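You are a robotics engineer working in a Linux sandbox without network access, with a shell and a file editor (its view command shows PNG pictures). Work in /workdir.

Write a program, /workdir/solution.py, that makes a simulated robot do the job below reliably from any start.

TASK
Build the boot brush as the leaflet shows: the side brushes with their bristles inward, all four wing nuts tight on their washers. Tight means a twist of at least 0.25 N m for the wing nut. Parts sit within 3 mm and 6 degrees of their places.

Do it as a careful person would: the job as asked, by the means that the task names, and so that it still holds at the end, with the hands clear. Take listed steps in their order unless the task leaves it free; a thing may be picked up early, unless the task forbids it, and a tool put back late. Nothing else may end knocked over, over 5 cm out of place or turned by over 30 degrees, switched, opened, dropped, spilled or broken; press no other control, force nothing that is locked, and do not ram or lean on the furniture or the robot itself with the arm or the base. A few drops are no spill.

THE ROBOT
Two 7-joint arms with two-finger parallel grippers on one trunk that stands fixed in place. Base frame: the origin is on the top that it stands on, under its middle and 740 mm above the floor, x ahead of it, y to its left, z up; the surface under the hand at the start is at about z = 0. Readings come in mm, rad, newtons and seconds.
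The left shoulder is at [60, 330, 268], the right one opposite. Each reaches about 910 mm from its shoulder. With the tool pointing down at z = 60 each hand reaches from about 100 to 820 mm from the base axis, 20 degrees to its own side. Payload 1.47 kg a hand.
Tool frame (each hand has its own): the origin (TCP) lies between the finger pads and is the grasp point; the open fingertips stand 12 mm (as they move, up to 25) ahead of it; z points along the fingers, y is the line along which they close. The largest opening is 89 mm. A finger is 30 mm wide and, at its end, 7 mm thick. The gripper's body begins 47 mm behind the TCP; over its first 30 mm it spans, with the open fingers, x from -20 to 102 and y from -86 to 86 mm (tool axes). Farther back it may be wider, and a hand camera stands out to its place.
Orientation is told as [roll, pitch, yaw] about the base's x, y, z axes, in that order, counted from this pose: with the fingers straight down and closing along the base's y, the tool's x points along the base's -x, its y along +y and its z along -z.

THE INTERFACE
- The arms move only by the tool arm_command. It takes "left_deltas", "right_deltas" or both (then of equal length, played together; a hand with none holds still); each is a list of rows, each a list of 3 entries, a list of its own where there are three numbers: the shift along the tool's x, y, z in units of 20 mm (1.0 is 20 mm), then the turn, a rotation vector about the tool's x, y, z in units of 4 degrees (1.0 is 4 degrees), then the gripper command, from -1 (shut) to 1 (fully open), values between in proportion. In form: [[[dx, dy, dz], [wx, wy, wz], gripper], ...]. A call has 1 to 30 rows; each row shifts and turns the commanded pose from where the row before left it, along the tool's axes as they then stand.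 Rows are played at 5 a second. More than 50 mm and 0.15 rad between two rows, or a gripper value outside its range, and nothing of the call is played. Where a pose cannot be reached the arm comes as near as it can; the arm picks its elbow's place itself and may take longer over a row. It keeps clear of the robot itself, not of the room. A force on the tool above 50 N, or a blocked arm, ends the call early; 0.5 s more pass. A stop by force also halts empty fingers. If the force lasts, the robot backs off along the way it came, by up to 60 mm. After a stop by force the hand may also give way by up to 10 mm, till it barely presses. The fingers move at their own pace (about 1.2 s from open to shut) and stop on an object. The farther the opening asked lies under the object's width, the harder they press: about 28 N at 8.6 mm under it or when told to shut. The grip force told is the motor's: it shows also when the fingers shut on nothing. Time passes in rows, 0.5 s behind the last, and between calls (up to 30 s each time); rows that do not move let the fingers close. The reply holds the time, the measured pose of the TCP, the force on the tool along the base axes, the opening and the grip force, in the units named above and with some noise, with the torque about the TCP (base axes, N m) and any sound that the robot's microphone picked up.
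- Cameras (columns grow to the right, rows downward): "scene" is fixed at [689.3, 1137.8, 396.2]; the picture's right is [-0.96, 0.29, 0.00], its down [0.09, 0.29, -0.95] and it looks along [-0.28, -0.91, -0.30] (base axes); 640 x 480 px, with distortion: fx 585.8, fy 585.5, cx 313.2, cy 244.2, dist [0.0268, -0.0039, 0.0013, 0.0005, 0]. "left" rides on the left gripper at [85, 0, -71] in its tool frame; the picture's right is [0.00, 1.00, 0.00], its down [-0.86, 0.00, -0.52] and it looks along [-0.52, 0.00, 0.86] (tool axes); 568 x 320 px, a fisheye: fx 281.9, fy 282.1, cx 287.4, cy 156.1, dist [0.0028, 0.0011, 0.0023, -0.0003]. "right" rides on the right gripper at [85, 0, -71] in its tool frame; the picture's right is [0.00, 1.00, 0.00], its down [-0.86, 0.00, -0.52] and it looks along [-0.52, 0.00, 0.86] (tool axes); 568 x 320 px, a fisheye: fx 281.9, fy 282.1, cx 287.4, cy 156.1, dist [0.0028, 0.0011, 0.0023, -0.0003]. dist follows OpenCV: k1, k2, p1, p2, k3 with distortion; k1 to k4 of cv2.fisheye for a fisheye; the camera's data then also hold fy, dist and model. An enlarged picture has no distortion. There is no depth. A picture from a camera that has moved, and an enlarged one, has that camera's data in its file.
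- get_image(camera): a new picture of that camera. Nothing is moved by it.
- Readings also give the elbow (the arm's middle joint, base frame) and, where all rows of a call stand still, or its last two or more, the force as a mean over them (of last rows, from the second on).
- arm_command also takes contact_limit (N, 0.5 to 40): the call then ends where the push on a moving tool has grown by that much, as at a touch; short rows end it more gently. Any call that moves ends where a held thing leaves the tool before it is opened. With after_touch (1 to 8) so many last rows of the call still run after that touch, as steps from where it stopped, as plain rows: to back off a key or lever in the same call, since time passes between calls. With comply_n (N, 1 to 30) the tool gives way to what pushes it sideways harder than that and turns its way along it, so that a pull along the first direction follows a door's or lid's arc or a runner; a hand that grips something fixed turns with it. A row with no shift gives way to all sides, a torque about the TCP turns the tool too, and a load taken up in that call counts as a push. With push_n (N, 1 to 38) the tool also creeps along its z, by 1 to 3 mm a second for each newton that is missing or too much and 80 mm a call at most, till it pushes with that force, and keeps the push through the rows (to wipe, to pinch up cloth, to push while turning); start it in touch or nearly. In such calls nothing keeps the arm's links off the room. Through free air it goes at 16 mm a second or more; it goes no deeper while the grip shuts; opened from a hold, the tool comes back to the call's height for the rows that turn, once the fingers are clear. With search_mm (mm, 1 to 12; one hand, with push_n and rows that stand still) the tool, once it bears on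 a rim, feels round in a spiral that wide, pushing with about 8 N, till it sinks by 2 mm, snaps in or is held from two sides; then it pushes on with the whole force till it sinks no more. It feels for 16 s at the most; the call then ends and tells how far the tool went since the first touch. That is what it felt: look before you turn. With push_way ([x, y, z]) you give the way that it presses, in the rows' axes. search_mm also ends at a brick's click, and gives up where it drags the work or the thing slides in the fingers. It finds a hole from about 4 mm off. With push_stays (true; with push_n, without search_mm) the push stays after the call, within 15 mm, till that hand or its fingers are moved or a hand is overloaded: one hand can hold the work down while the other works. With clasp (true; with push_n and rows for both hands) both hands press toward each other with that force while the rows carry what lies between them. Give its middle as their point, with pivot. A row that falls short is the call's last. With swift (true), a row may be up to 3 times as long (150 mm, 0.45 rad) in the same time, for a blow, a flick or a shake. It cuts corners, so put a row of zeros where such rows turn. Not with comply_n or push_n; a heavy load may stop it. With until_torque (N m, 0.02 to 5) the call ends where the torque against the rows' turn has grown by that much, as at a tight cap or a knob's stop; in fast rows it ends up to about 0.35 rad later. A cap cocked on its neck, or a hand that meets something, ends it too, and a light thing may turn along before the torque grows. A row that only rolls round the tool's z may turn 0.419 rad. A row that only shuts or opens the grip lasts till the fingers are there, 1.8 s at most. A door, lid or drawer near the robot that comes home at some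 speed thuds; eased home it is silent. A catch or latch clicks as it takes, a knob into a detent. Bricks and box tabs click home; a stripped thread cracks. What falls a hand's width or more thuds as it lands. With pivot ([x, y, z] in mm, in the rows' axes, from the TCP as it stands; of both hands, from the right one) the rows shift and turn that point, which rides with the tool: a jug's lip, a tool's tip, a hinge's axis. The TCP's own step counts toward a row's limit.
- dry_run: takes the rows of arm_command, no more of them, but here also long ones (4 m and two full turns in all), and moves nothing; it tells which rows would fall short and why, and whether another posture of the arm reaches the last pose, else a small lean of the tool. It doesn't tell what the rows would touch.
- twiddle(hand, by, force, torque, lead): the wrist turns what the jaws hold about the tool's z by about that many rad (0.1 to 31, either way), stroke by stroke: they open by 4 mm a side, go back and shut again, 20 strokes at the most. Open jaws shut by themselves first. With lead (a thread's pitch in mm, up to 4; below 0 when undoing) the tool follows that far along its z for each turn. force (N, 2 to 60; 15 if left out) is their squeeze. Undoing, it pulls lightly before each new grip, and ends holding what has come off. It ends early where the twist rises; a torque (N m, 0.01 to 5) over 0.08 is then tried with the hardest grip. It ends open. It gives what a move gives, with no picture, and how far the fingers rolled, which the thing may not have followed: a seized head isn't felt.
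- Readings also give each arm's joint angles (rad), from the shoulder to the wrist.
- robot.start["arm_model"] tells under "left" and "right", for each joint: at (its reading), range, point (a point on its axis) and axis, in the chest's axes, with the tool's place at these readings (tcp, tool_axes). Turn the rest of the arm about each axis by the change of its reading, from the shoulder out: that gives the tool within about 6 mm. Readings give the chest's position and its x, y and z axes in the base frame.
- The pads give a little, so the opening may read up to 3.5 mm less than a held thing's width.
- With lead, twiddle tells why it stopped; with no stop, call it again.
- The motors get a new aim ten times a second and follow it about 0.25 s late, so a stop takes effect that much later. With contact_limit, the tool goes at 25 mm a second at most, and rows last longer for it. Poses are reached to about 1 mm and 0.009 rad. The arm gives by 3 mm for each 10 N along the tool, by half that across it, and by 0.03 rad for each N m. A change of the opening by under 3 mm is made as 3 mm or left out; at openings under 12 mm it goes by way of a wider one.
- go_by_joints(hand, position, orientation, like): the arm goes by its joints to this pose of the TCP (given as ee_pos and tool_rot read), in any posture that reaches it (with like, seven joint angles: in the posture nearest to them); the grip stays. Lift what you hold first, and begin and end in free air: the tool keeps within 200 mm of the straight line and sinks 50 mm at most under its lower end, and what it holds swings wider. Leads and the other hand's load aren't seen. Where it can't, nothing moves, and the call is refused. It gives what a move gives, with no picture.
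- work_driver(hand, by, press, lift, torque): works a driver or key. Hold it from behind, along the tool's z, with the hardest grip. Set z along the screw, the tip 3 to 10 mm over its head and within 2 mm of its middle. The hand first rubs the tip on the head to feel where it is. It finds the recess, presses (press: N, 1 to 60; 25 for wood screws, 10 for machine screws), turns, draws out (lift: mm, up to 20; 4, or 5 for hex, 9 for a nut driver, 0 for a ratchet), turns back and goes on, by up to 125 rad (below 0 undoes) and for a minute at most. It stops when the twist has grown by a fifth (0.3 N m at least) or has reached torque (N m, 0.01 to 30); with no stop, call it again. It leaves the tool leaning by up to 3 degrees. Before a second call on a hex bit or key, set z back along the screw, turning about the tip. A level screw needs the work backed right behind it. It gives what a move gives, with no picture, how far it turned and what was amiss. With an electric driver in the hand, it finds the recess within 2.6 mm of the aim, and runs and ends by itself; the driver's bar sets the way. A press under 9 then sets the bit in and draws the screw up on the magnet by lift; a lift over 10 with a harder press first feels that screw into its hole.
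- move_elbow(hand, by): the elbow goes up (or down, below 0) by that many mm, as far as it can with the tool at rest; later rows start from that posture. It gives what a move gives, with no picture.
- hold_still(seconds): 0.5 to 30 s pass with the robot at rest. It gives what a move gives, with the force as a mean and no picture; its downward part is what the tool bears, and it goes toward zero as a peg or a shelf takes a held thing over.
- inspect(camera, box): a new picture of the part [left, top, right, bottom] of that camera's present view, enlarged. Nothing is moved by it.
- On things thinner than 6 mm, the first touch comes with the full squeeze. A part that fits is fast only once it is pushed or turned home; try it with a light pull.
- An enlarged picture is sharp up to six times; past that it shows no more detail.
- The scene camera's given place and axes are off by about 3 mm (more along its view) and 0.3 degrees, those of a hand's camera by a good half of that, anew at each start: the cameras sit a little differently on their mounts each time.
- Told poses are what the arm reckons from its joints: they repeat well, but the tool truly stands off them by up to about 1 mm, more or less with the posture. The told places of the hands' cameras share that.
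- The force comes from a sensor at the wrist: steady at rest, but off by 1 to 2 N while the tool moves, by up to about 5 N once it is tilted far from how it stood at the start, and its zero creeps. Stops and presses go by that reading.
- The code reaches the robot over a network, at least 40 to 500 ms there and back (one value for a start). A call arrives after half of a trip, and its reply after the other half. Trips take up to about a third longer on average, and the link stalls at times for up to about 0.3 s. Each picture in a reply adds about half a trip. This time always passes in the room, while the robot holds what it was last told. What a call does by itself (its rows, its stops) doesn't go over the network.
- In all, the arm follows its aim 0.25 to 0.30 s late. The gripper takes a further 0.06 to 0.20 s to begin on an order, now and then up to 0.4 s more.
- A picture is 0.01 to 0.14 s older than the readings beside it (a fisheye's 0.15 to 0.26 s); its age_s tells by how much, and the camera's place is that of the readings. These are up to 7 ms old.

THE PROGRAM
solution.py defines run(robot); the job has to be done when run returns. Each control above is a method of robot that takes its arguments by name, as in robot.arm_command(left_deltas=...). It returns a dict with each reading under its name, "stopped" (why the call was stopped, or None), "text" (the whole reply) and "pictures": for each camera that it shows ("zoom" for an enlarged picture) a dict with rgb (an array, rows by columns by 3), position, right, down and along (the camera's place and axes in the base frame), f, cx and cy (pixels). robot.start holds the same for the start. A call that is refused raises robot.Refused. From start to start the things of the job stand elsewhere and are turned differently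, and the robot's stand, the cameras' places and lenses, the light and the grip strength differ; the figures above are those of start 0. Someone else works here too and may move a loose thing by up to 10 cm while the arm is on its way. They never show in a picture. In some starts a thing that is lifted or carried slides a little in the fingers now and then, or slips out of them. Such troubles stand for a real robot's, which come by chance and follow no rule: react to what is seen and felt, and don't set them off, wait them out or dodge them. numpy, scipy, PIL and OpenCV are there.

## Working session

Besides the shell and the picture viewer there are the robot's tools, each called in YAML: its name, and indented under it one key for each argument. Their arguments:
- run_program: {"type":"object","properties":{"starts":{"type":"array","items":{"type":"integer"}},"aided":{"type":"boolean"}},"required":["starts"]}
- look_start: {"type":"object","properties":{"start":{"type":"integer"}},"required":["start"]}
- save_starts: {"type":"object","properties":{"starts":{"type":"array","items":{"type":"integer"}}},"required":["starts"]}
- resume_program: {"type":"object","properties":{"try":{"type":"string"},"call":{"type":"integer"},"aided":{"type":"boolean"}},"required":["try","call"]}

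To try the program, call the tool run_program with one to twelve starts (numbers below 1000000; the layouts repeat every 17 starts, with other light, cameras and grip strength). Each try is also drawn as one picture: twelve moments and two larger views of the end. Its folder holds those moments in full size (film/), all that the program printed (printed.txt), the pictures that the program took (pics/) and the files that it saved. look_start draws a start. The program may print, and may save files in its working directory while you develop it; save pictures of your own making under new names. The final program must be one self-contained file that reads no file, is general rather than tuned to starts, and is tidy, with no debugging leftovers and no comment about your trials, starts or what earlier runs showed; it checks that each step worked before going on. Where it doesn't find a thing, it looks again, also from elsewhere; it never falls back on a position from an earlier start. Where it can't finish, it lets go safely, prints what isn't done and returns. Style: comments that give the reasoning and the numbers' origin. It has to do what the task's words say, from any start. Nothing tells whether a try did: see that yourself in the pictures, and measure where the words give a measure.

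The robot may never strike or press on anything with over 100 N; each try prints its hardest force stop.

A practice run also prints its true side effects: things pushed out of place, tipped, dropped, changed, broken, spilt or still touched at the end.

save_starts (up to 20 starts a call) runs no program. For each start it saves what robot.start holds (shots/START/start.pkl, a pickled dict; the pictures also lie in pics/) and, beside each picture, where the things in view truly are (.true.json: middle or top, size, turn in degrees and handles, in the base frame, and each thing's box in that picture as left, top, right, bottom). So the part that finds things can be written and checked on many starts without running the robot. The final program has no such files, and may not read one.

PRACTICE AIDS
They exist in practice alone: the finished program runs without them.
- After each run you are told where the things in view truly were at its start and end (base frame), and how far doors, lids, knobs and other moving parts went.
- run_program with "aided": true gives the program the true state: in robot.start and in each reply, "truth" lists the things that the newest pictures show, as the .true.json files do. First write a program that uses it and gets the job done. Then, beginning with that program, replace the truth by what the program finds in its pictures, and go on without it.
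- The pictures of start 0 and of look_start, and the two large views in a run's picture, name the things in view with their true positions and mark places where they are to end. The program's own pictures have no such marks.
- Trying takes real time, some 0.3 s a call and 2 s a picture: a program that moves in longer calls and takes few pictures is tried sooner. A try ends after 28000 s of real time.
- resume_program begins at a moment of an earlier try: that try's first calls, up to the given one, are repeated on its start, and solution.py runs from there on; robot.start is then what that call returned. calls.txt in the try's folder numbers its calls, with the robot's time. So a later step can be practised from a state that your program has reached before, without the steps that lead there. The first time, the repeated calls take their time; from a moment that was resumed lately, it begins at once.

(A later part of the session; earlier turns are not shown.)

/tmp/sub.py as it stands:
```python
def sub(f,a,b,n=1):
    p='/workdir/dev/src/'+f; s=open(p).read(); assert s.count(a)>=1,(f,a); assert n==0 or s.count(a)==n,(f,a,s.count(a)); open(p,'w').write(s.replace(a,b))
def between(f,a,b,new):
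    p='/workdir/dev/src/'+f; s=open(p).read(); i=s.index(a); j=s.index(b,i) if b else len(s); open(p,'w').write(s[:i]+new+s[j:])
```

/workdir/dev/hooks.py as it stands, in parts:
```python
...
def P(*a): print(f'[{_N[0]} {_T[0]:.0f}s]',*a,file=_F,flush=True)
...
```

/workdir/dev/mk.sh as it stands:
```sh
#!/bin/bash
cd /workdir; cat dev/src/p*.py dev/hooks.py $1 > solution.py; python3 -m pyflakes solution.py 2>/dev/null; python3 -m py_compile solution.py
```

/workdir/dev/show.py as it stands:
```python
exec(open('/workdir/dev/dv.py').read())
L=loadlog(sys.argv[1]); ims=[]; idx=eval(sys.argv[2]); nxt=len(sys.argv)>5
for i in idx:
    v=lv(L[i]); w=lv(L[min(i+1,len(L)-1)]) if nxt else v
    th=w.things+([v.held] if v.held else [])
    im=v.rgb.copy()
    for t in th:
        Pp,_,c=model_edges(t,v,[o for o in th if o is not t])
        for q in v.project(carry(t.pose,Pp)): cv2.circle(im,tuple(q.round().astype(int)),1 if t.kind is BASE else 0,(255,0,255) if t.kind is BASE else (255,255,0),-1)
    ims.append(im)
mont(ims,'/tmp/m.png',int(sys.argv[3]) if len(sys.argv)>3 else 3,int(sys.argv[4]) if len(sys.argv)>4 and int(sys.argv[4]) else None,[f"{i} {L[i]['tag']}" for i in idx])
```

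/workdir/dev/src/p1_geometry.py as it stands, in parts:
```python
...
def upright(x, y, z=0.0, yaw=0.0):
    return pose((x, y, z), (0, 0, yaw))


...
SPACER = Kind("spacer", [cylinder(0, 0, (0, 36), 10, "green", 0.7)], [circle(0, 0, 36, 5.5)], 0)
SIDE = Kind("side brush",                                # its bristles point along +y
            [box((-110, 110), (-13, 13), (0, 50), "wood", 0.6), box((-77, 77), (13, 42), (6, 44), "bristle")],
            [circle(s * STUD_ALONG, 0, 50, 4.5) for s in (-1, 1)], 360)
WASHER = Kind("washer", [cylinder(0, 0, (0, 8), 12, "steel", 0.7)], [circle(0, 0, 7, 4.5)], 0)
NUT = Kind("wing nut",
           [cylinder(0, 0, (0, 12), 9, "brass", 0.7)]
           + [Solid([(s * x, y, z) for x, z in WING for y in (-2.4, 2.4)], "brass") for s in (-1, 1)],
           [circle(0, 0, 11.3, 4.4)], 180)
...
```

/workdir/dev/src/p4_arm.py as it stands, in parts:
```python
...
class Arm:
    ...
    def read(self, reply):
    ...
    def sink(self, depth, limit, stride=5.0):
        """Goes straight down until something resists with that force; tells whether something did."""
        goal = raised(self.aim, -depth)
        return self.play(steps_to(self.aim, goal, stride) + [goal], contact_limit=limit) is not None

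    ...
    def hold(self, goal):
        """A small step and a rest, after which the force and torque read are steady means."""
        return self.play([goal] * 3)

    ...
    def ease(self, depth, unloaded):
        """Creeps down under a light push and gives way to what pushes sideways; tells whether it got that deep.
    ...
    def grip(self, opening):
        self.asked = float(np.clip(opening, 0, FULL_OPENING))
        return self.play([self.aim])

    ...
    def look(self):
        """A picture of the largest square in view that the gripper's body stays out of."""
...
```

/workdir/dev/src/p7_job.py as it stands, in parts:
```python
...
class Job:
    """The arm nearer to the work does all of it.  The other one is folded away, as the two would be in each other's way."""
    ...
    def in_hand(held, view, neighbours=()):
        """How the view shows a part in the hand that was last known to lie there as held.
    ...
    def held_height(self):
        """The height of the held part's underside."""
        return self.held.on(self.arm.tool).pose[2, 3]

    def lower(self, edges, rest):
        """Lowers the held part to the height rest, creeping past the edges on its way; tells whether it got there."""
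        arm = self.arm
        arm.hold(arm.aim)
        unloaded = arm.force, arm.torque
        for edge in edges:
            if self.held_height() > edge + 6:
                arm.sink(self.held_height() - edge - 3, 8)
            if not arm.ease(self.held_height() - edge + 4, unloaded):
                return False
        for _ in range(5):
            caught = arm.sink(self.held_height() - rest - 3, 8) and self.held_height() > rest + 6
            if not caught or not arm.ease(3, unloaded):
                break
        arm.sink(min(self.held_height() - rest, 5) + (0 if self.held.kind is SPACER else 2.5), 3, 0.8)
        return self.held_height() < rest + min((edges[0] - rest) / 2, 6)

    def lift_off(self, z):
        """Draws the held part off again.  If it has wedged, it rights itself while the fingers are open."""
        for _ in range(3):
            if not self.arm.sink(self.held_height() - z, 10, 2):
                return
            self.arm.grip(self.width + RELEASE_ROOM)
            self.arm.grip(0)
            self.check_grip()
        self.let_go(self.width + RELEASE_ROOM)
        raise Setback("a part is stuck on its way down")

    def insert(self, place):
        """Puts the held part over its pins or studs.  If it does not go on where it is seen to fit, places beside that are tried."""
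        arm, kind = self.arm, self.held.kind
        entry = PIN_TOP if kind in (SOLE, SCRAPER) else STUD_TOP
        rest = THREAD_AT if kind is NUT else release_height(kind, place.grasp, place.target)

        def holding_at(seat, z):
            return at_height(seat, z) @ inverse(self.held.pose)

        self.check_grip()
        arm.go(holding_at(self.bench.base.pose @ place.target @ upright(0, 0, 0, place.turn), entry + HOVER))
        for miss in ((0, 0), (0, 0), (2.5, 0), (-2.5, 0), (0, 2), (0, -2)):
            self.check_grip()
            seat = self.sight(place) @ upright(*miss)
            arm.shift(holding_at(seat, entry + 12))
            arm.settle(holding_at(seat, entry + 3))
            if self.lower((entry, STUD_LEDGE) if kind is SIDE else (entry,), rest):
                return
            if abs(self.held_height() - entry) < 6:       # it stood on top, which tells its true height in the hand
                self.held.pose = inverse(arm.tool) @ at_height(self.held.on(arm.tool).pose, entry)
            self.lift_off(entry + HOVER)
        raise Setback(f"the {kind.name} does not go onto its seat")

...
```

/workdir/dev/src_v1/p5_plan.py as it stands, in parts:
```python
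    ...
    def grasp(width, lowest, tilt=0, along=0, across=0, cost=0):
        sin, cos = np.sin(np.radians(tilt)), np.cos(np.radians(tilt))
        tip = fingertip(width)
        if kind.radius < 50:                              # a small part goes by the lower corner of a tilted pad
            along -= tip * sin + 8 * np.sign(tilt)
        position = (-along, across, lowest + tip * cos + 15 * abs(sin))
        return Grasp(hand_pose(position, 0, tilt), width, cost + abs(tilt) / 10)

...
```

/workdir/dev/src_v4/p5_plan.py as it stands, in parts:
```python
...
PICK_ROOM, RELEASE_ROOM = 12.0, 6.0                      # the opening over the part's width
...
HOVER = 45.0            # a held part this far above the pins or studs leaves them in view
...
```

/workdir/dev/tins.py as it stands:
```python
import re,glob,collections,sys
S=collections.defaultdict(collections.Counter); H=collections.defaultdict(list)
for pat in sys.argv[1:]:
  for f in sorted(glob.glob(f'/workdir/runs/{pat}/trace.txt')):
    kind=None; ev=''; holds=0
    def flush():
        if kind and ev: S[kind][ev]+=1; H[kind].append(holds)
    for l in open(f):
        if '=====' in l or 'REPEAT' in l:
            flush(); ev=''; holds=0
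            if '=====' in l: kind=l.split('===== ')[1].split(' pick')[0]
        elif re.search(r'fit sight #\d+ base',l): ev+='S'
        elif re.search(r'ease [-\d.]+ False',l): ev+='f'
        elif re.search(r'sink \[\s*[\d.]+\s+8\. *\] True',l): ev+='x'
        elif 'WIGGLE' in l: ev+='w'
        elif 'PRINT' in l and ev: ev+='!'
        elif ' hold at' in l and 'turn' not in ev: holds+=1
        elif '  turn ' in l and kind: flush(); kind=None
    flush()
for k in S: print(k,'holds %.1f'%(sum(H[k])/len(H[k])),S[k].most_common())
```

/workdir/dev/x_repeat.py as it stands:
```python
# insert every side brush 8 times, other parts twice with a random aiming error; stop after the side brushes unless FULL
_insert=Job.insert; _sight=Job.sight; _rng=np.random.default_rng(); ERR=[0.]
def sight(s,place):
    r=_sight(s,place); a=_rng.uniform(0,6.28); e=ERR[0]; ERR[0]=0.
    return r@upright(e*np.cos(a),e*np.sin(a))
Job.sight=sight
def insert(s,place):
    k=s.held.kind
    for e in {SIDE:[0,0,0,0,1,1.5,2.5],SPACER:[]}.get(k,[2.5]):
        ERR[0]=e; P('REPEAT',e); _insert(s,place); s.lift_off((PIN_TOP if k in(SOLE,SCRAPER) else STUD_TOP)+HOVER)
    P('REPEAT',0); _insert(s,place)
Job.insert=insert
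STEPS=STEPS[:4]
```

```bash
cd /workdir; python3 dev/tins.py '035_*'; for s in 55 59; do echo == $s; grep -B14 -A6 "PRINT Trying" runs/035_start$s/trace.txt | cut -c1-230; done
```

```text
sole brush holds 10.2 [('S', 13), ('Sw', 5), ('SwwwfS', 1), ('Sww', 1)]
scraper holds 12.9 [('S', 12), ('Sw', 3), ('Swww', 2), ('SwwwfS', 2), ('Sww', 1)]
spacer holds 7.8 [('S', 20)]
side brush holds 20.9 [('S', 50), ('Sw', 13), ('SwwwfS', 6), ('Sww', 5), ('S!', 4), ('SwxwwwfS', 1), ('SxwwwfS', 1), ('Swww', 1), ('S!!', 1), ('Sw!', 1)]
== 55
[88 159s]     hold at [356.8 202.1  76.8] e [-0.67 -0.09 -1.32] [-0.18  0.05  0.08] F [ 0.5 -0.4 -1.1] T [0.02 0.02 0.  ] op 46.8
[88 159s]   ease 6.9 True
[89 160s]   sink [3.8 8. ] False at [356.9 201.9  73.3] e [-0.45 -0.01 -1.62] [-0.18  0.05  0.08] F [ 0.5 -0.6 -0.9] T [-0.01  0.02  0.02] op 46.8
[90 162s]    stop: stopped in row 7 (left hand): the force on the tool changed by as much []
[90 162s]   sink [5.8 3.  0.8] True at [356.9 201.7  70. ] e [0. 0. 0.] [ 0. -0.  0.] F [-0.2 -0.1  0.1] T [ 0.01 -0.03  0.01] op 46.8
[94 167s]   fit seen_at #15 base [0.2  0.03 0.  ] [ 0.   -0.    0.08] 1.00 [0.96 0.86]
[94 167s]   fit on_seat #15 sole brush [-0.31  0.3   2.97] [0.01 0.26 0.05] 1.00 [0.89 0.  ]
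[94 167s]   seen_at sole brush [-0.31  0.3   2.97] [0.01 0.26 0.05]
[97 167s] ===== sole brush pick [471. 431.  47.] wind 142 tilt 0 worth 10.0 g [ 0.   0.  47.3] 0.0 0 seat [36.  0.] wind 148 worth 7.0
[102 180s]   sink [59.3  4. ] False at [470.3 429.9  79.3] e [-0.4   0.48 -1.3 ] [ 0.11 -0.11  0.3 ] F [ 0.2 -0.2 -0.3] T [0.02 0.03 0.01] op 60.1
[105 183s]   settled [0.96 0.09 0.5 ] [ 0.11 -0.11  0.13]
[106 185s]   sink [30.7  4. ] False at [471.4 429.6  46.9] e [ 0.06  0.03 -1.14] [ 0.27 -0.28  0.15] F [ 0.3 -0.2 -0.2] T [0.03 0.05 0.  ] op 60.1
[107 187s]   grip 47.2 [ 0.4  0.  -0.2]
[108 187s]   fit in_hand #17 sole brush [ 0.92 -0.    0.14] [0.   0.24 0.  ] 0.00 [0.47 0.84]
[108 187s] PRINT Trying again: the sole brush is not seen in the hand as it was taken.
[115 198s]   fit find_base #18 base [-1.34  1.46  0.  ] [ 0.    0.   -1.97] 1.00 [0.85 0.87]
[115 198s]   base [382.64 227.1 ] 45.8
[115 198s]   note #18 [('wing nut', 653, 463, 0.57), ('wing nut', 132, -30, 0.59)]
[118 207s]   note #19 [('wing nut', 132, -30, 0.59)]
[121 207s] ===== sole brush pick [423. 450.  50.] wind 138 tilt 15 worth 10.0 g [ 6.03  0.   50.38] 1.875 0 seat [36.  0.] wind 329 worth 4.0
[124 216s]   note #20 [('wing nut', 132, -30, 0.59)]
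== 59
[519 848s]   ease from
[520 849s]     hold at [465.9 222.3 145.5] e [-0.73  0.24 -0.77] [ 0.03  0.27 -0.21] F [-0.2  0.  -2.9] T [ 0.1  -0.04 -0.06] op 54.9
[521 851s]     hold at [465.9 222.3 144.7] e [-0.7   0.26 -1.18] [ 0.03  0.27 -0.28] F [-0.3  0.  -2.7] T [ 0.08 -0.06 -0.05] op 54.9
[522 852s]     hold at [466.1 222.4 142.9] e [-0.39  0.39 -0.56] [ 0.02  0.27 -0.39] F [-0.2 -0.2 -3. ] T [ 0.1  -0.07 -0.03] op 54.9
[523 853s]     hold at [466.  222.5 142.3] e [-0.32  0.23 -1.16] [ 0.02  0.27 -0.4 ] F [-0.1  0.  -2.8] T [ 0.07 -0.06 -0.03] op 54.9
[524 854s]     hold at [465.9 222.5 140.8] e [-0.34  0.16 -0.86] [ 0.02  0.27 -0.42] F [-0.1  0.  -2.6] T [ 0.07 -0.07 -0.02] op 54.9
[525 856s]     hold at [465.7 222.4 140. ] e [-0.52  0.08 -1.19] [ 0.02  0.27 -0.42] F [ 0.  -0.1 -2.8] T [ 0.07 -0.06 -0.01] op 54.9
[526 857s]     hold at [466.  222.6 138.3] e [-0.12  0.14 -0.71] [ 0.02  0.27 -0.4 ] F [-0.2 -0.3 -2.5] T [ 0.09 -0.08 -0.02] op 54.9
[526 857s]   ease 7.5 True
[527 860s]   sink [41.7  8. ] False at [465.6 222.1  96.6] e [-0.75  0.17 -0.66] [ 0.14  0.16 -0.23] F [-1.8  1.9 -2.9] T [-0.01 -0.02 -0.13] op 54.9
[528 861s]    stop: stopped in row 4 (left hand): the force on the tool changed by as much []
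[528 861s]   sink [5.5 3.  0.8] True at [465.8 222.3  96.1] e [0. 0. 0.] [ 0. -0.  0.] F [-0.5  0.2 -2.8] T [ 0.1  -0.03 -0.11] op 54.9
[529 865s]    stop: stopped in row 17 (left hand): the force on the tool changed by as muc []
[529 865s]   sink [-115.9   10.     2. ] True at [466.  222.1 122.8] e [0. 0. 0.] [ 0. -0. -0.] F [-1.4  0.9 -2.4] T [ 0.06 -0.05 -0.07] op 54.9
[531 869s] PRINT Trying again: the left arm fell short of its aim.
[533 874s] PRINT Trying again: the left arm fell short of its aim.
[537 886s]    stop: stopped in row 6 (left hand): the force on the tool changed by as much []
[537 886s]   sink [50  4] True at [321.  -48.3  78.5] e [ 0. -0.  0.] [ 0. -0. -0.] F [ 0.8 -0.4  6.4] T [-0.12 -0.27 -0.02] op 0.9
[538 888s]    stop: stopped in row 4 (left hand): the force on the tool changed by as much []
[538 888s]   sink [14  3  1] True at [320.2 -46.4  75.2] e [-0.  0.  0.] [0. 0. 0.] F [-0.1 -0.9  0.1] T [ 0.04 -0.02 -0.03] op 0.0
[544 898s]   fit find_base #53 base [-0.38 -1.61  0.  ] [-0.    0.   -1.72] 1.00 [0.65 1.  ]
[544 898s]   base [386.33 256.72] 49.1
```

```bash
cd /workdir; python3 dev/show.py 035_start55 '[16,17,20]' 3 480; sed -n '525,545p' runs/035_start59/calls.txt; grep -A25 "544 898s\]   base" runs/035_start59/trace.txt | cut -c1-200; for s in 44 52 55 59 63; do echo == $s; grep -E "REPEAT|=====|WIGGLE|False$|10\. +2\. *\] True|8\. *\] True" runs/035_start$s/trace.txt | sed -E 's/ e \[.*//; s/\[[0-9]+ [0-9]+s\] +//; s/ pick.*//; s/at \[ *[-0-9.]+ +[-0-9.]+ +/@/; s/WIGGLE/w/' | tr '\n' ' ' | sed 's/=====/\n/g; s/REPEAT/|/g' | grep -v spacer; done
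```

```text
525 855.7 s arm_command
526 857.0 s arm_command
527 859.7 s arm_command
528 861.2 s arm_command
529 865.3 s arm_command
530 866.9 s arm_command
531 868.6 s arm_command
532 870.2 s hold_still
533 874.3 s arm_command
534 875.9 s hold_still
535 878.8 s arm_command
536 884.2 s arm_command
537 886.1 s arm_command
538 887.7 s arm_command
539 889.0 s arm_command
540 890.8 s arm_command
541 892.9 s arm_command
542 893.0 s dry_run
543 897.5 s arm_command
544 897.6 s inspect
545 908.5 s dry_run
[544 898s]   base [386.33 256.72] 49.1
[544 898s]   note #53 [('side brush', 311, -75, 0.5)]
[547 912s]   note #54 [('wing nut', 177, -75, 0.59)]
[550 912s] ===== side brush pick [709. 331.  37.] wind 225 tilt -0 worth 10.0 g [25.   14.5  37.16] 1.5 0 seat [ 0. 92.] wind 59 worth 9.6
[553 928s]   note #55 [('wing nut', 177, -75, 0.59)]
[555 937s]   sink [42.2  4. ] False at [706.8 332.2  82.2] e [-0.34 -1.38  2.8 ] [ 0.4  -0.4   0.19] F [ 0.1  0.2 -0.6] T [-0.02  0.   -0.01] op 66.7
[558 941s]   settled [-0.7  -0.32  0.2 ] [-0.11  0.23 -0.1 ]
[559 944s]   sink [47.8  4. ] False at [707.6 331.3  36.9] e [-0.65 -1.28  2.91] [ 0.37 -0.25 -0.03] F [ 0.1  0.3 -0.4] T [-0.04  0.   -0.01] op 66.7
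[560 946s]   grip 54.9 [ 0.2  0.1 -0.3]
[561 946s]   fit in_hand #56 side brush [-0.02 -0.22  1.16] [-0.46  0.17  0.01] 0.96 [0.95 0.98]
[562 948s]   taken [-24.92  14.72  37.03] at [707.9 332.1  97.1] e [ 0.13 -1.63  2.72] [ 0.37 -0.07 -0.03] F [ 0.1  0.2 -2.8] T [ 0.04 -0.03 -0.03] op 54.9 J [ 0.29  0.78 -0.43  1.35  0.34  1.07  0.61
[562 948s] REPEAT 0
[565 957s]   fit in_hand #57 side brush [0.32 0.15 0.47] [ 0.21 -0.37  0.03] 1.00 [0.93 0.52]
[565 957s]   fit sight #57 base [ 0.39 -0.95  0.  ] [-0.   0.   0.2] 0.99 [0.59 0.9 ]
[569 962s]   settled [0.93 0.15 0.11] [-0.08 -0.03  0.01]
[570 963s]     hold at [311.8 287.6 171.3] e [ 0.43  0.71 -0.97] [-0.64  0.26 -0.05] F [ 0.1  0.4 -2.8] T [-0.1   0.03 -0.01] op 54.9
[570 963s]   ease from
[571 965s]     hold at [311.9 287.8 170.6] e [ 0.21  0.76 -1.47] [-0.64  0.26 -0.05] F [ 0.3  0.2 -2.7] T [-0.08  0.06 -0.01] op 54.9
[572 966s]     hold at [311.8 287.8 169.7] e [ 0.27  0.9  -1.74] [-0.64  0.26 -0.05] F [ 0.1  0.4 -2.8] T [-0.09  0.02 -0.01] op 54.9
[573 967s]     hold at [312.6 288.7 168. ] e [-0.93  0.89 -1.23] [-0.75  0.38  0.  ] F [-0.2  0.5 -2.2] T [-0.07  0.08 -0.05] op 54.9
[574 968s]     hold at [312.1 288.7 167.1] e [-0.64  1.2  -1.36] [-0.75  0.38 -0.06] F [-0.3  0.2 -2.6] T [-0.04  0.08 -0.02] op 54.9
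[575 970s]     hold at [312.1 288.7 166.4] e [-0.74  1.15 -1.8 ] [-0.64  0.37 -0.14] F [ 0.1  0.2 -2.7] T [-0.04  0.05 -0.02] op 54.9
[576 971s]     hold at [311.8 288.8 164.6] e [-0.65  1.48 -1.17] [-0.64  0.26 -0.15] F [ 0.3  0.3 -2.7] T [-0.09  0.06 -0.01] op 54.9
[577 972s]     hold at [312.  288.7 163.9] e [-0.7   1.31 -1.64] [-0.64  0.26 -0.15] F [ 0.2  0.4 -2.7] T [-0.09  0.05 -0.01] op 54.9
[577 972s]   ease 7.0 True
[578 974s]   sink [15.9  8. ] False at [311.6 288.3 147.7] e [-0.13  1.36 -1.34] [-0.75  0.26 -0.15] F [ 0.   0.8 -2.8] T [-0.1  -0.01 -0.02] op 54.9
== 44

 sole brush | 2.5 w 1.2 @84.4] w 1.7 @83.7] w 2.2 @83.6] ease 7.0 False | 0 
 sole brush | 2.5 w 1.2 @82.3] | 0 
 scraper | 2.5 w 1.2 @80.7] | 0 
 scraper | 2.5 w 1.2 @79.3] | 0 
 side brush | 0 | 0 | 0 | 0 w 1.2 @142.9] | 1 w 1.2 @142.8] | 1.5 | 2.5 w 1.2 @169.2] | 0 
 side brush | 0 | 0 | 0 w 1.2 @146.6] | 0 | 1 w 1.2 @150.3] | 1.5 w 1.2 @172.4] sink [42.6  8. ] True @106.9] w 1.2 @106.7] w 1.7 @106.6] w 2.2 @106.4] ease 3 False | 2.5 w 1.2 @179.1] w 1.7 @179. ] w 2.2 @178.8] ease 7.8 False | 0 
== 52

 sole brush | 2.5 w 1.2 @81.9] | 0 
 sole brush | 2.5 w 1.2 @82. ] | 0 
 scraper | 2.5 w 1.2 @85.1] w 1.7 @81.1] | 0 
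 scraper | 2.5 w 1.2 @77.4] w 1.7 @77.3] w 2.2 @76.3] | 0 
 side brush | 0 sink [42.5  8. ] True @102.2] w 1.2 @102.1] w 1.7 @101.9] w 2.2 @102.2] ease 3 False | 0 w 1.2 @172.1] | 0 | 0 | 1 w 1.2 @177.7] w 1.2 @153.6] | 1.5 | 2.5 | 0 
 side brush | 0 | 0 | 0 | 0 | 1 | 1.5 w 1.2 @144. ] w 1.7 @144. ] w 2.2 @143.9] ease 8.2 False sink [-71.  10.   2.] True @143.8] | 2.5 w 1.2 @173.2] w 1.7 @170.6] | 0 
== 55

 sole brush | 2.5 | 0 
 sole brush 
 sole brush | 2.5 w 1.2 @85.1] | 0 
 scraper | 2.5 w 1.2 @77.6] w 1.7 @77.6] w 2.2 @75.9] | 0 
 scraper | 2.5 w 1.2 @76.5] | 0 
 side brush | 0 | 0 | 0 | 0 | 1 w 1.2 @143. ] | 1.5 | 2.5 w 1.2 @168.8] w 1.7 @167. ] w 1.2 @144.7] | 0 
 side brush | 0 | 0 | 0 | 0 | 1 | 1.5 | 2.5 w 1.2 @167.7] w 1.7 @165.8] | 0 
== 59

 sole brush | 2.5 | 0 
 sole brush | 2.5 | 0 
 scraper | 2.5 w 1.2 @77. ] w 1.7 @77.4] w 2.2 @76.8] ease 6.8 False | 0 
 scraper | 2.5 | 0 
 side brush | 0 | 0 | 0 sink [-115.9   10.     2. ] True @122.8] 
 side brush | 0 w 1.2 @144.3] | 0 w 1.2 @167.2] | 0 | 0 w 1.2 @163.9] w 1.2 @140.7] | 1 w 1.2 @168.9] w 1.7 @162.8] | 1.5 | 2.5 w 1.2 @169.1] w 1.7 @168.8] w 2.2 @168.6] ease 7.1 False | 0 
 side brush | 0 | 0 | 0 | 0 | 1 | 1.5 | 2.5 w 1.2 @181.2] w 1.7 @180.9] w 2.2 @180.7] ease 7.1 False | 0 
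== 63

 sole brush | 2.5 w 1.2 @83.4] | 0 
 sole brush | 2.5 w 1.2 @87.3] w 1.7 @86. ] | 0 
 scraper | 2.5 | 0 
 scraper | 2.5 w 1.2 @77.4] w 1.7 @77.4] w 2.2 @77.3] ease 7.0 False | 0 
 side brush | 0 w 1.2 @166.7] | 0 w 1.2 @143.4] | 0 | 0 | 1 w 1.2 @165.6] | 1.5 | 2.5 w 1.2 @167.3] w 1.7 @167.2] w 2.2 @167.2] ease 6.7 False | 0 w 1.2 @142.2] 
 side brush | 0 | 0 | 0 | 0 | 1 | 1.5 | 2.5 w 1.2 @168.4] w 1.7 @168.1] w 2.2 @167.9] ease 7.1 False | 0 w 1.2 @141.6] 
```

View /tmp/m.png

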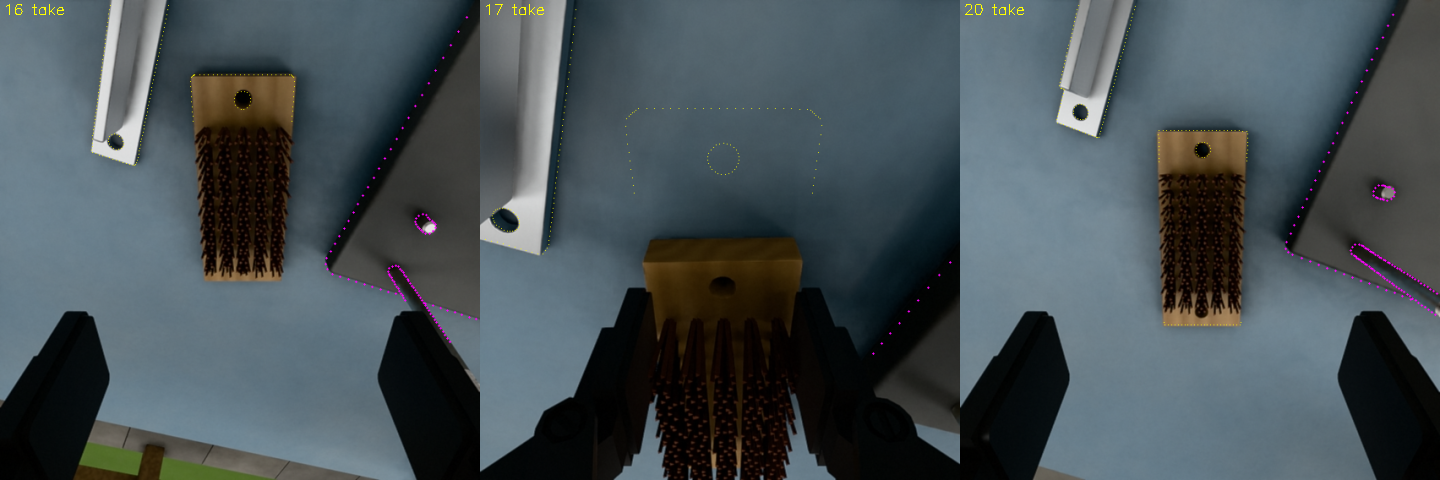

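```bash
cd /workdir; grep -n "note #\|=====\|PRINT" runs/035_start59/trace.txt | tail -22 | cut -c1-220; python3 dev/show.py 035_start59 '[52,53,54]' 3 480; echo; awk '/===== side brush/{c++} c==1' runs/035_start52/trace.txt | head -75 | cut -c1-170; grep -A12 "sink \[-71.  10.   2.\] True" runs/035_start52/trace.txt | cut -c1-170
```

```text
5:[42 81s] ===== sole brush pick [503. 422.  47.] wind 130 tilt 0 worth 10.0 g [ 0.   0.  47.3] 0.0 0 seat [-36.   0.] wind 157 worth 10.0
55:[101 172s] ===== sole brush pick [237. 117.  47.] wind 178 tilt 0 worth 10.0 g [ 0.   0.  47.3] 0.0 0 seat [36.  0.] wind 147 worth 7.0
99:[154 257s] ===== scraper pick [567. 468.  43.] wind 114 tilt 12 worth 10.0 g [ 5.17  0.   43.44] 3.1 0 seat [-100.    0.] wind 168 worth 10.0
177:[240 395s] ===== scraper pick [181.  54.  43.] wind 201 tilt 12 worth 10.0 g [ 5.17  0.   43.44] 3.1 0 seat [100.   0.] wind 138 worth 10.0
221:[293 482s] ===== spacer pick [570. 351.  49.] wind 181 tilt 0 worth 10.0 g [ 0.   0.  49.3] 0.0 0 seat [-95. -92.] wind 171 worth 2.7
248:[328 537s] ===== spacer pick [309.  50.  49.] wind 147 tilt 0 worth 10.0 g [ 0.   0.  49.3] 0.0 0 seat [ 95. -92.] wind 147 worth 2.7
275:[363 591s] ===== spacer pick [283.   7.  49.] wind 186 tilt -0 worth 10.0 g [ 0.   0.  49.3] 0.0 0 seat [95. 92.] wind 219 worth 2.7
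302:[398 646s] ===== spacer pick [645. 371.  49.] wind 178 tilt 0 worth 10.0 g [ 0.   0.  49.3] 0.0 0 seat [-95.  92.] wind 162 worth 1.7
329:[433 701s] ===== side brush pick [319. -47.  37.] wind 280 tilt -0 worth 9.8 g [25.   14.5  37.16] 1.5 0 seat [  0. -92.] wind 244 worth 10.0
427:[531 869s] PRINT Trying again: the left arm fell short of its aim.
428:[533 874s] PRINT Trying again: the left arm fell short of its aim.
435:[544 898s]   note #53 [('side brush', 311, -75, 0.5)]
436:[547 912s]   note #54 [('wing nut', 177, -75, 0.59)]
437:[550 912s] ===== side brush pick [709. 331.  37.] wind 225 tilt -0 worth 10.0 g [25.   14.5  37.16] 1.5 0 seat [ 0. 92.] wind 59 worth 9.6
438:[553 928s]   note #55 [('wing nut', 177, -75, 0.59)]
754:[858 1440s] ===== side brush pick [270. -71.  47.] wind 107 tilt 0 worth 9.9 g [-25.    14.5   47.16] 2.5 0 seat [  0. -92.] wind 70 worth 9.7
755:[861 1449s]   note #67 [('wing nut', 178, -74, 0.53)]
1018:[1116 1886s] PRINT Not done: 4 x wing nut to tighten.

[455 810s] ===== side brush pick [287. -99.  37.] wind 110 tilt 0 worth 10.0 g [-25.    14.5   37.16] 1.5 0 seat [ 0. 92.] wind 230 worth 10.0
[459 824s]   note #50 [('wing nut', 174, -11, 0.53), ('wing nut', 188, -72, 0.6)]
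[461 835s]   sink [42.2  4. ] False at [286.9 -98.   86.1] e [-0.   -0.29 -1.1 ] [-0.4  -0.23  0.31] F [0.1 0.5 0.9] T [-0.08  0.02  0.04] op 66.8
[464 838s]   settled [-0.06 -0.5  -0.5 ] [ 0.    0.23 -0.21]
[465 841s]   sink [47.8  4. ] False at [287.3 -97.1  37.4] e [-0.93 -0.68 -1.57] [-0.2   0.11 -0.13] F [0.  0.5 0.7] T [-0.07  0.    0.03] op 66.8
[466 843s]   grip 54.8 [-0.4  1.2  1.5]
[467 843s]   fit in_hand #51 side brush [ 0.71 -0.08  1.73] [-0.51 -0.37  0.07] 1.00 [0.92 0.97]
[468 846s]   taken [-24.89 -14.58  37.63] at [287.  -97.5  97.3] e [-0.43 -0.73 -1.47] [-0.2   0.17  0.1 ] F [ 0.1  0.4 -1.6] T [-0.12  0.06  0.03] op 54.8 J [ 1.43  0.24
[468 846s] REPEAT 0
[471 854s]   fit in_hand #52 side brush [-1.3   0.85 -1.79] [0.39 3.81 0.32] 1.00 [0.91 0.5 ]
[471 854s]   fit sight #52 base [ 0.46 -1.25  0.  ] [-0.   -0.   -0.04] 0.99 [0.6  0.91]
[475 860s]   settled [ 0.24 -0.13  0.26] [ 0.14 -0.16  0.02]
[476 861s]     hold at [371.1 302.7 172.1] e [ 1.37  2.23 -2.34] [ 0.33 -0.19  0.04] F [ 0.3  0.4 -1.5] T [-0.02 -0.01  0.04] op 54.8
[476 861s]   ease from
[477 863s]     hold at [370.9 302.8 171.3] e [ 1.27  2.02 -2.74] [ 0.45 -0.19  0.04] F [ 0.   0.4 -1.4] T [-0.02 -0.06  0.05] op 54.8
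[478 864s]     hold at [371.1 302.7 170. ] e [ 1.41  2.29 -2.61] [ 0.44 -0.07 -0.05] F [ 0.   1.  -0.8] T [ 0.03 -0.06  0.09] op 54.8
[479 866s]     hold at [371.  302.8 169.7] e [ 1.31  2.31 -3.3 ] [0.45 0.04 0.09] F [-0.3  1.1 -0.1] T [ 0.06 -0.06  0.1 ] op 54.8
[480 867s]     hold at [370.8 303.  167.7] e [ 1.36  2.25 -2.08] [ 0.46 -0.19  0.19] F [-0.2  0.6 -1.5] T [-0.01 -0.02  0.07] op 54.8
[481 868s]     hold at [370.8 303.  167. ] e [ 1.38  2.38 -2.58] [ 0.46 -0.19  0.3 ] F [ 0.   0.6 -1.4] T [-0.01 -0.04  0.06] op 54.8
[482 870s]     hold at [370.  303.  165.2] e [ 0.87  1.9  -1.92] [ 0.35 -0.19  0.28] F [ 0.4  0.3 -1.6] T [-0.05 -0.03  0.07] op 54.8
[483 871s]     hold at [369.7 303.1 164.5] e [ 0.7   1.59 -2.41] [ 0.35 -0.19  0.33] F [ 0.4  0.3 -1.6] T [-0.06 -0.03  0.06] op 54.8
[483 871s]   ease 6.9 True
[484 873s]   sink [15.6  8. ] False at [370.3 303.3 149.8] e [ 1.21  1.88 -3.35] [ 0.18 -0.36  0.38] F [1.  1.3 1.5] T [-0.22  0.22  0.01] op 54.8
[484 873s]   ease from
[485 874s]     hold at [370.2 303.2 149.8] e [ 0.77  1.91 -3.63] [ 0.18 -0.36  0.33] F [0.9 1.1 1.7] T [-0.23  0.2   0.03] op 54.8
[486 876s]     hold at [370.2 303.2 149.8] e [ 0.53  1.93 -3.85] [ 0.18 -0.36  0.31] F [1.1 1.1 1.6] T [-0.23  0.23  0.03] op 54.8
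[487 877s]     hold at [370.5 303.2 148.3] e [ 0.55  2.12 -2.62] [ 0.23 -0.47  0.3 ] F [-1.3  0.9  1.2] T [-0.21  0.3  -0.01] op 54.8
[488 878s]     hold at [370.6 303.  147.9] e [ 0.68  2.7  -2.61] [0.16 0.16 0.1 ] F [ 0.   0.9 -1.6] T [-0.04 -0.02  0.07] op 54.8
[489 880s]     hold at [369.9 303.2 146.2] e [ 0.31  2.2  -2.09] [0.05 0.16 0.1 ] F [ 0.6 -0.2 -1.5] T [-0.03 -0.06  0.13] op 54.8
[490 881s]     hold at [369.9 303.1 145.5] e [ 0.26  2.12 -2.59] [0.06 0.16 0.31] F [ 0.6  0.  -1.1] T [-0.05 -0.02  0.12] op 54.8
[491 882s]     hold at [370.  303.  143.7] e [ 0.32  2.13 -1.87] [0.07 0.15 0.44] F [ 0.4  0.2 -1.2] T [-0.06 -0.06  0.1 ] op 54.8
[492 884s]     hold at [369.8 302.9 143.3] e [ 0.08  2.01 -2.57] [0.08 0.15 0.54] F [ 0.4  0.3 -1.3] T [-0.05 -0.07  0.1 ] op 54.8
[493 885s]     hold at [370.  303.2 141.4] e [ 0.47  1.9  -1.84] [ 0.46 -0.07  0.19] F [ 0.1  0.4 -1.6] T [-0.03 -0.04  0.04] op 54.8
[493 885s]   ease 7.9 True
[494 888s]    stop: stopped in row 10 (left hand): the force on the tool changed by as muc []
[494 888s]   sink [42.5  8. ] True at [370.9 303.1 102.2] e [0. 0. 0.] [0. 0. 0.] F [ 0.1  0.5 -1.4] T [-0.05 -0.03  0.04] op 54.8
[494 888s]   ease from
[495 890s]     hold at [371.1 303.  102.1] e [ 0.03  0.27 -1.07] [0.01 0.   0.11] F [-1.1  0.8  3.3] T [-0.11  0.02  0.03] op 54.8
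[496 891s]     hold at [371.1 303.  102.1] e [ 0.22  0.58 -0.84] [0.01 0.   0.1 ] F [-0.7  0.6  3.4] T [-0.12  0.06  0.02] op 54.8
[497 892s]     hold at [370.4 302.9 102.1] e [-0.19  0.37 -0.55] [-0.    0.   -0.05] F [0.5 0.4 0.8] T [ 0.   -0.07  0.04] op 54.8
[498 894s]     hold at [370.3 302.9 102.1] e [-0.33  0.26 -1.05] [-0.    0.   -0.05] F [0.3 0.1 1. ] T [-0.13  0.08  0.06] op 54.8
[500 898s]     hold at [370.8 302.9 102.1] e [ 0.03  0.62 -1.07] [0.   0.   0.06] F [ 0.1 -0.7  4.1] T [-0.15  0.08  0.04] op 54.8
[500 898s]   WIGGLE 1.2 at [370.8 302.9 102.1] e [ 0.03  0.62 -1.07] [0.   0.   0.06] F [ 0.1 -0.7  4.1] T [-0.15  0.08  0.04] op 54.8
[501 900s]     hold at [370.7 302.9 102.1] e [ 0.21  0.39 -0.6 ] [-0.    0.   -0.05] F [0.2 0.5 1. ] T [-0.04 -0.04  0.04] op 54.8
[502 901s]     hold at [370.8 302.9 102.1] e [ 0.26  0.5  -1.06] [-0.    0.   -0.05] F [0.3 0.5 0.6] T [ 0.   -0.02  0.03] op 54.8
[503 902s]     hold at [371.1 303.  102. ] e [ 0.5   0.66 -1.54] [-0.    0.   -0.07] F [-0.3  0.2  3.5] T [-0.08  0.1   0.04] op 54.8
[504 904s]     hold at [371.1 303.  102. ] e [ 0.65  0.73 -1.25] [-0.    0.   -0.07] F [-0.2  0.3  3.3] T [-0.09  0.06  0.04] op 54.8
[506 908s]     hold at [370.8 302.5 101.9] e [ 0.09  0.87 -1.12] [ 0.   -0.11  0.05] F [0.4 0.7 3.8] T [-0.01 -0.02  0.07] op 54.8
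[506 908s]   WIGGLE 1.7 at [370.8 302.5 101.9] e [ 0.09  0.87 -1.12] [ 0.   -0.11  0.05] F [0.4 0.7 3.8] T [-0.01 -0.02  0.07] op 54.8
[507 910s]     hold at [370.1 302.3 102. ] e [-0.6   0.55 -0.79] [ 0.06 -0.11  0.1 ] F [-0.1 -0.1  0.8] T [ 0.06 -0.08  0.04] op 54.8
[508 911s]     hold at [370.5 302.3 102. ] e [-0.18  0.81 -1.32] [-0.   -0.11 -0.02] F [0.2 0.5 3.1] T [0.03 0.   0.07] op 54.8
[509 912s]     hold at [370.6 302.4 102. ] e [-0.03  0.85 -1.15] [ 0.   -0.11  0.03] F [0.3 0.3 3.4] T [-0.05  0.01  0.05] op 54.8
[510 914s]     hold at [370.6 302.4 102. ] e [-0.    0.83 -0.88] [ 0.   -0.    0.05] F [0.6 0.4 3.4] T [-0.11  0.07  0.06] op 54.8
[512 918s]     hold at [370.3 302.8 102.2] e [ 0.06  0.34 -1.09] [ 0.   -0.    0.05] F [0.3 0.1 1.1] T [-0.11  0.08  0.05] op 54.8
[512 918s]   WIGGLE 2.2 at [370.3 302.8 102.2] e [ 0.06  0.34 -1.09] [ 0.   -0.    0.05] F [0.3 0.1 1.1] T [-0.11  0.08  0.05] op 54.8
[513 920s]     hold at [370.5 302.7 102.2] e [ 0.16  0.5  -1.51] [ 0.   -0.    0.07] F [0.1 0.2 3.4] T [0.01 0.01 0.04] op 54.8
[514 921s]     hold at [370.6 302.7 102.2] e [ 0.32  0.57 -1.25] [ 0.   -0.    0.07] F [0.3 0.6 3.6] T [ 0.04 -0.02  0.06] op 54.8
[515 923s]     hold at [370.5 302.8 102.2] e [ 0.3   0.46 -0.92] [ 0.01 -0.    0.1 ] F [0.2 0.3 1. ] T [-0.11  0.05  0.04] op 54.8
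[516 924s]     hold at [370.5 302.7 102.2] e [ 0.24  0.53 -1.37] [ 0.01 -0.    0.1 ] F [-0.2  0.1  1.5] T [-0.17  0.15  0.04] op 54.8
[516 924s]   ease 3 False
[517 926s]    stop: stopped in row 3 (left hand): the force on the tool changed by as much []
[517 926s]   sink [7.5 3.  0.8] True at [370.1 303.  102.1] e [ 0. -0.  0.] [0. 0. 0.] F [ 0.2  0.2 -1.3] T [-0.03 -0.01  0.03] op 54.8
[519 939s]   sink [-112.2   10.     2. ] False at [370.3 303.  216.1] e [ 0.04  0.14 -1.76] [ 0.   -0.    0.06] F [ 0.2  0.4 -1.5] T [-0.01 -0.02  0.02] op 54.8
[520 939s]   fit in_hand #53 side brush [ 0.06  0.03 -3.48] [-0.3  -0.74  0.01] 0.95 [0.88 0.52]
[520 939s]   fit sight #53 base [-0.16 -1.22  0.  ] [-0.   -0.   -0.09] 0.99 [0.52 0.85]
[523 943s]   settled [ 0.1   0.28 -0.45] [ 0.03  0.01 -0.06]
[524 944s]     hold at [370.4 301.8 176.7] e [ 0.14  0.4  -1.71] [ 0.05  0.02 -0.1 ] F [ 0.2  0.2 -1.3] T [ 0.   -0.03  0.03] op 54.8
[524 944s]   ease from
[525 946s]     hold at [370.2 301.8 176. ] e [-0.03  0.26 -2.2 ] [ 0.05  0.02 -0.1 ] F [ 0.1  0.1 -1.4] T [ 0.02 -0.04  0.03] op 54.8
[526 947s]     hold at [370.6 301.9 174.4] e [ 0.38  0.47 -1.82] [ 0.05  0.14 -0.09] F [ 0.2  0.2 -0.7] T [ 0.05 -0.07  0.01] op 54.8
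[527 949s]     hold at [370.6 301.8 174.3] e [ 0.27  0.55 -2.73] [ 0.16  0.2  -0.13] F [-0.2 -0.2  0.4] T [ 0.09 -0.08  0.02] op 54.8
[528 950s]     hold at [370.7 301.5 173.8] e [ 0.26  0.83 -2.92] [ 0.16  0.42 -0.14] F [-0.5 -0.6  2.3] T [ 0.2  -0.16  0.01] op 54.8
[529 951s]     hold at [370.7 301.6 173.7] e [ 0.6   0.74 -2.96] [ 0.16  0.42 -0.18] F [-0.2 -0.8  2.2] T [ 0.21 -0.17  0.  ] op 54.8
[530 953s]     hold at [370.7 301.6 173.7] e [ 0.84  0.63 -3.12] [ 0.16  0.42 -0.23] F [-0.2 -0.6  2. ] T [ 0.19 -0.18 -0.01] op 54.8
[531 954s]     hold at [369.5 301.6 172.2] e [ 0.25 -0.29 -1.81] [ 0.27  0.02 -0.3 ] F [-2.1  1.2  0.6] T [0.15 0.03 0.22] op 54.8
[1004 1784s]   sink [-71.  10.   2.] True at [480.2 194.4 143.8] e [-0.  0.  0.] [ 0.  0. -0.] F [ 1.6 -0.4 -0.5] T [-0.06  0.07  0.  ] op 54.8
[1006 1787s]   grip 54.8 [ 0.4 -0.1  1.5]
[1008 1796s]   sink [-71.1  10.    2. ] False at [479.3 193.1 215.8] e [-1.58  0.28 -0.82] [-0.    0.06 -0.  ] F [ 0.7 -0.1 -1.2] T [0.04 0.04 0.03] op 54.8
[1009 1796s]   fit in_hand #70 side brush [-1.35 -0.   -0.13] [-0.07  3.48 -0.02] 1.00 [0.97 0.5 ]
[1009 1796s]   fit sight #70 base [ 0.26 -0.08 -0.  ] [-0.    0.    0.08] 0.98 [0.47 0.17]
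[1013 1801s]   settled [-0.59  0.28  0.11] [-0.04  0.1   0.22]
[1014 1803s]     hold at [479.7 191.8 174.4] e [-2.01  0.78 -1.02] [-0.16  0.05  0.22] F [ 0.4  0.  -1.1] T [0.03 0.   0.04] op 54.8
[1014 1803s]   ease from
[1015 1804s]     hold at [479.8 191.8 173.5] e [-1.93  0.85 -1.32] [-0.16  0.05  0.22] F [ 0.5 -0.1 -1.2] T [0.02 0.   0.03] op 54.8
[1016 1805s]     hold at [479.7 191.6 172.4] e [-2.14  0.88 -1.43] [-0.16  0.05  0.2 ] F [ 0.5  0.1 -1.2] T [0.01 0.01 0.04] op 54.8
[1017 1807s]     hold at [479.8 191.7 170.8] e [-2.04  0.88 -1.03] [-0.16  0.05  0.2 ] F [ 0.5  0.  -1.1] T [0.01 0.   0.04] op 54.8
[1018 1808s]     hold at [479.8 191.9 170.2] e [-1.9   0.72 -1.62] [-0.16  0.05  0.2 ] F [ 0.4  0.  -1.1] T [0.02 0.   0.03] op 54.8
[1019 1810s]     hold at [480.2 193.  168.2] e [-0.86  0.24 -0.78] [-0.16  0.05  0.18] F [ 0.5 -0.3 -1.2] T [0.06 0.   0.03] op 54.8
```

View /tmp/m.png

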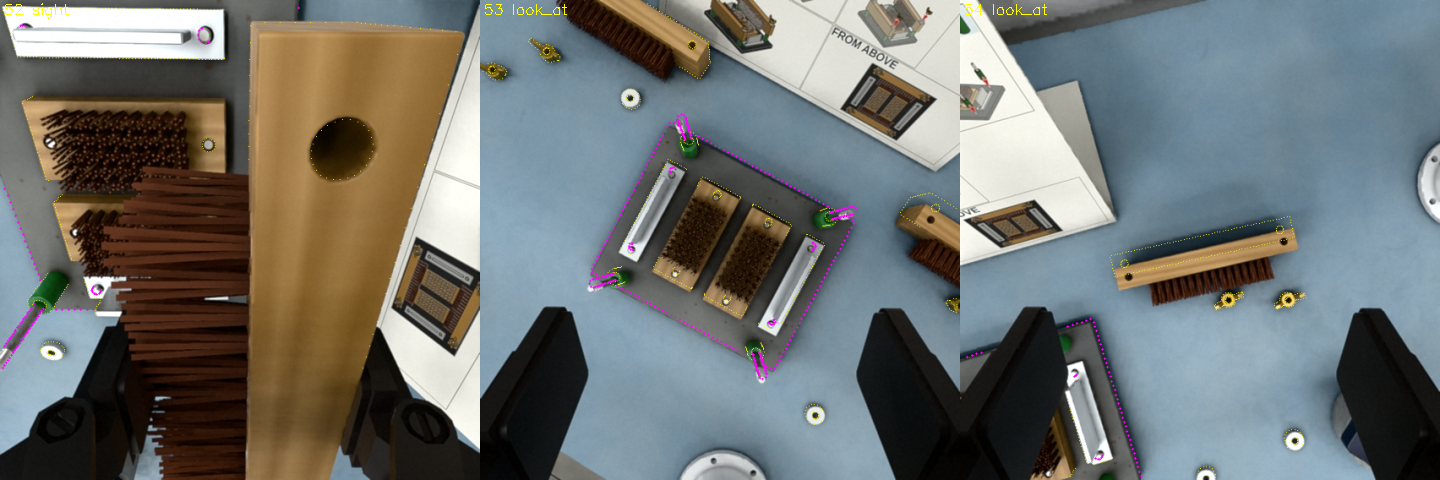

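```bash
cd /workdir; python3 - <<'E'
exec(open('/tmp/sub.py').read())
between('p7_job.py','    def lower(self, edges, rest):','    def insert(self, place):','''    def lower(self, edges, rest):
        """Lowers the held part to the height rest, creeping past the edges on its way; tells whether it got there."""
        arm = self.arm
        home = rest + min((edges[0] - rest) / 2, 12)      # a part that has slid in the fingers seems up to 7 mm too high
        arm.hold(arm.aim)
        unloaded = arm.force, arm.torque
        for edge in edges:
            if self.held_height() > edge + 6:
                arm.sink(self.held_height() - edge - 3, 4)
            if not arm.ease(self.held_height() - edge + 4, unloaded):
                return False
        for _ in range(5):
            caught = arm.sink(self.held_height() - rest - 3, 8) and self.held_height() > home
            if not caught or not arm.ease(3, unloaded):
                break
        arm.sink(min(self.held_height() - rest, 5) + (0 if self.held.kind is SPACER else 2.5), 3, 0.8)
        return self.held_height() < home

    def lift_off(self, z):
        """Draws the held part off again; tells whether that worked.

        A wedged part rights itself while the fingers are open, and may then slide down to its seat.
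        """
        arm = self.arm
        for _ in range(3):
            if not arm.sink(self.held_height() - z, 10, 2):
                return True
            arm.grip(self.width + RELEASE_ROOM)
            try:
                self.held = self.in_hand(self.held, arm.look())
            except Setback:
                break
            arm.grip(0)
        return False

''')
sub('p7_job.py','''            self.lift_off(entry + HOVER)
''','''            if not self.lift_off(entry + HOVER):
                return                                    # the look at its seat will tell
''')
E
sed -i 's/_insert(s,place); s.lift_off((PIN_TOP if k in(SOLE,SCRAPER) else STUD_TOP)+HOVER)/_insert(s,place)\n        if not s.lift_off((PIN_TOP if k in(SOLE,SCRAPER) else STUD_TOP)+HOVER): return/' dev/x_repeat.py
cat > dev/x_force2.py <<'E'
_picks=picks; _USED=set()
def picks(bench,arm,kind):
    n=sum(p.kind is kind for p in bench.built)
    want={NUT:[(18,-15),(18,-25),(18,0),(18,25)],SIDE:[(55,27),(55,-15)],WASHER:[(24,25),(24,-15),(24,-25),(24,0)]}.get(kind)
    first=(kind,n) not in _USED; _USED.add((kind,n))
    for p in _picks(bench,arm,kind):
        yield p._replace(worth=p.worth+45) if first and want and (p.grasp.width,p.grasp.tilt)==want[n] else p
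# small parts are first aimed 2.5 mm off
_insert=Job.insert; _sight=Job.sight; _rng=np.random.default_rng(); ERR=[0.]
def sight(s,place):
    r=_sight(s,place); a=_rng.uniform(0,6.28); e=ERR[0]; ERR[0]=0.
    return r@upright(e*np.cos(a),e*np.sin(a))
Job.sight=sight
def insert(s,place):
    ERR[0]={SPACER:3.5,WASHER:2.5,NUT:2.5}.get(s.held.kind,0)*(_rng.random()<.6); P('ERR',ERR[0]); _insert(s,place)
Job.insert=insert
E
dev/mk.sh dev/x_force2.py
```

```text
(no output)
```

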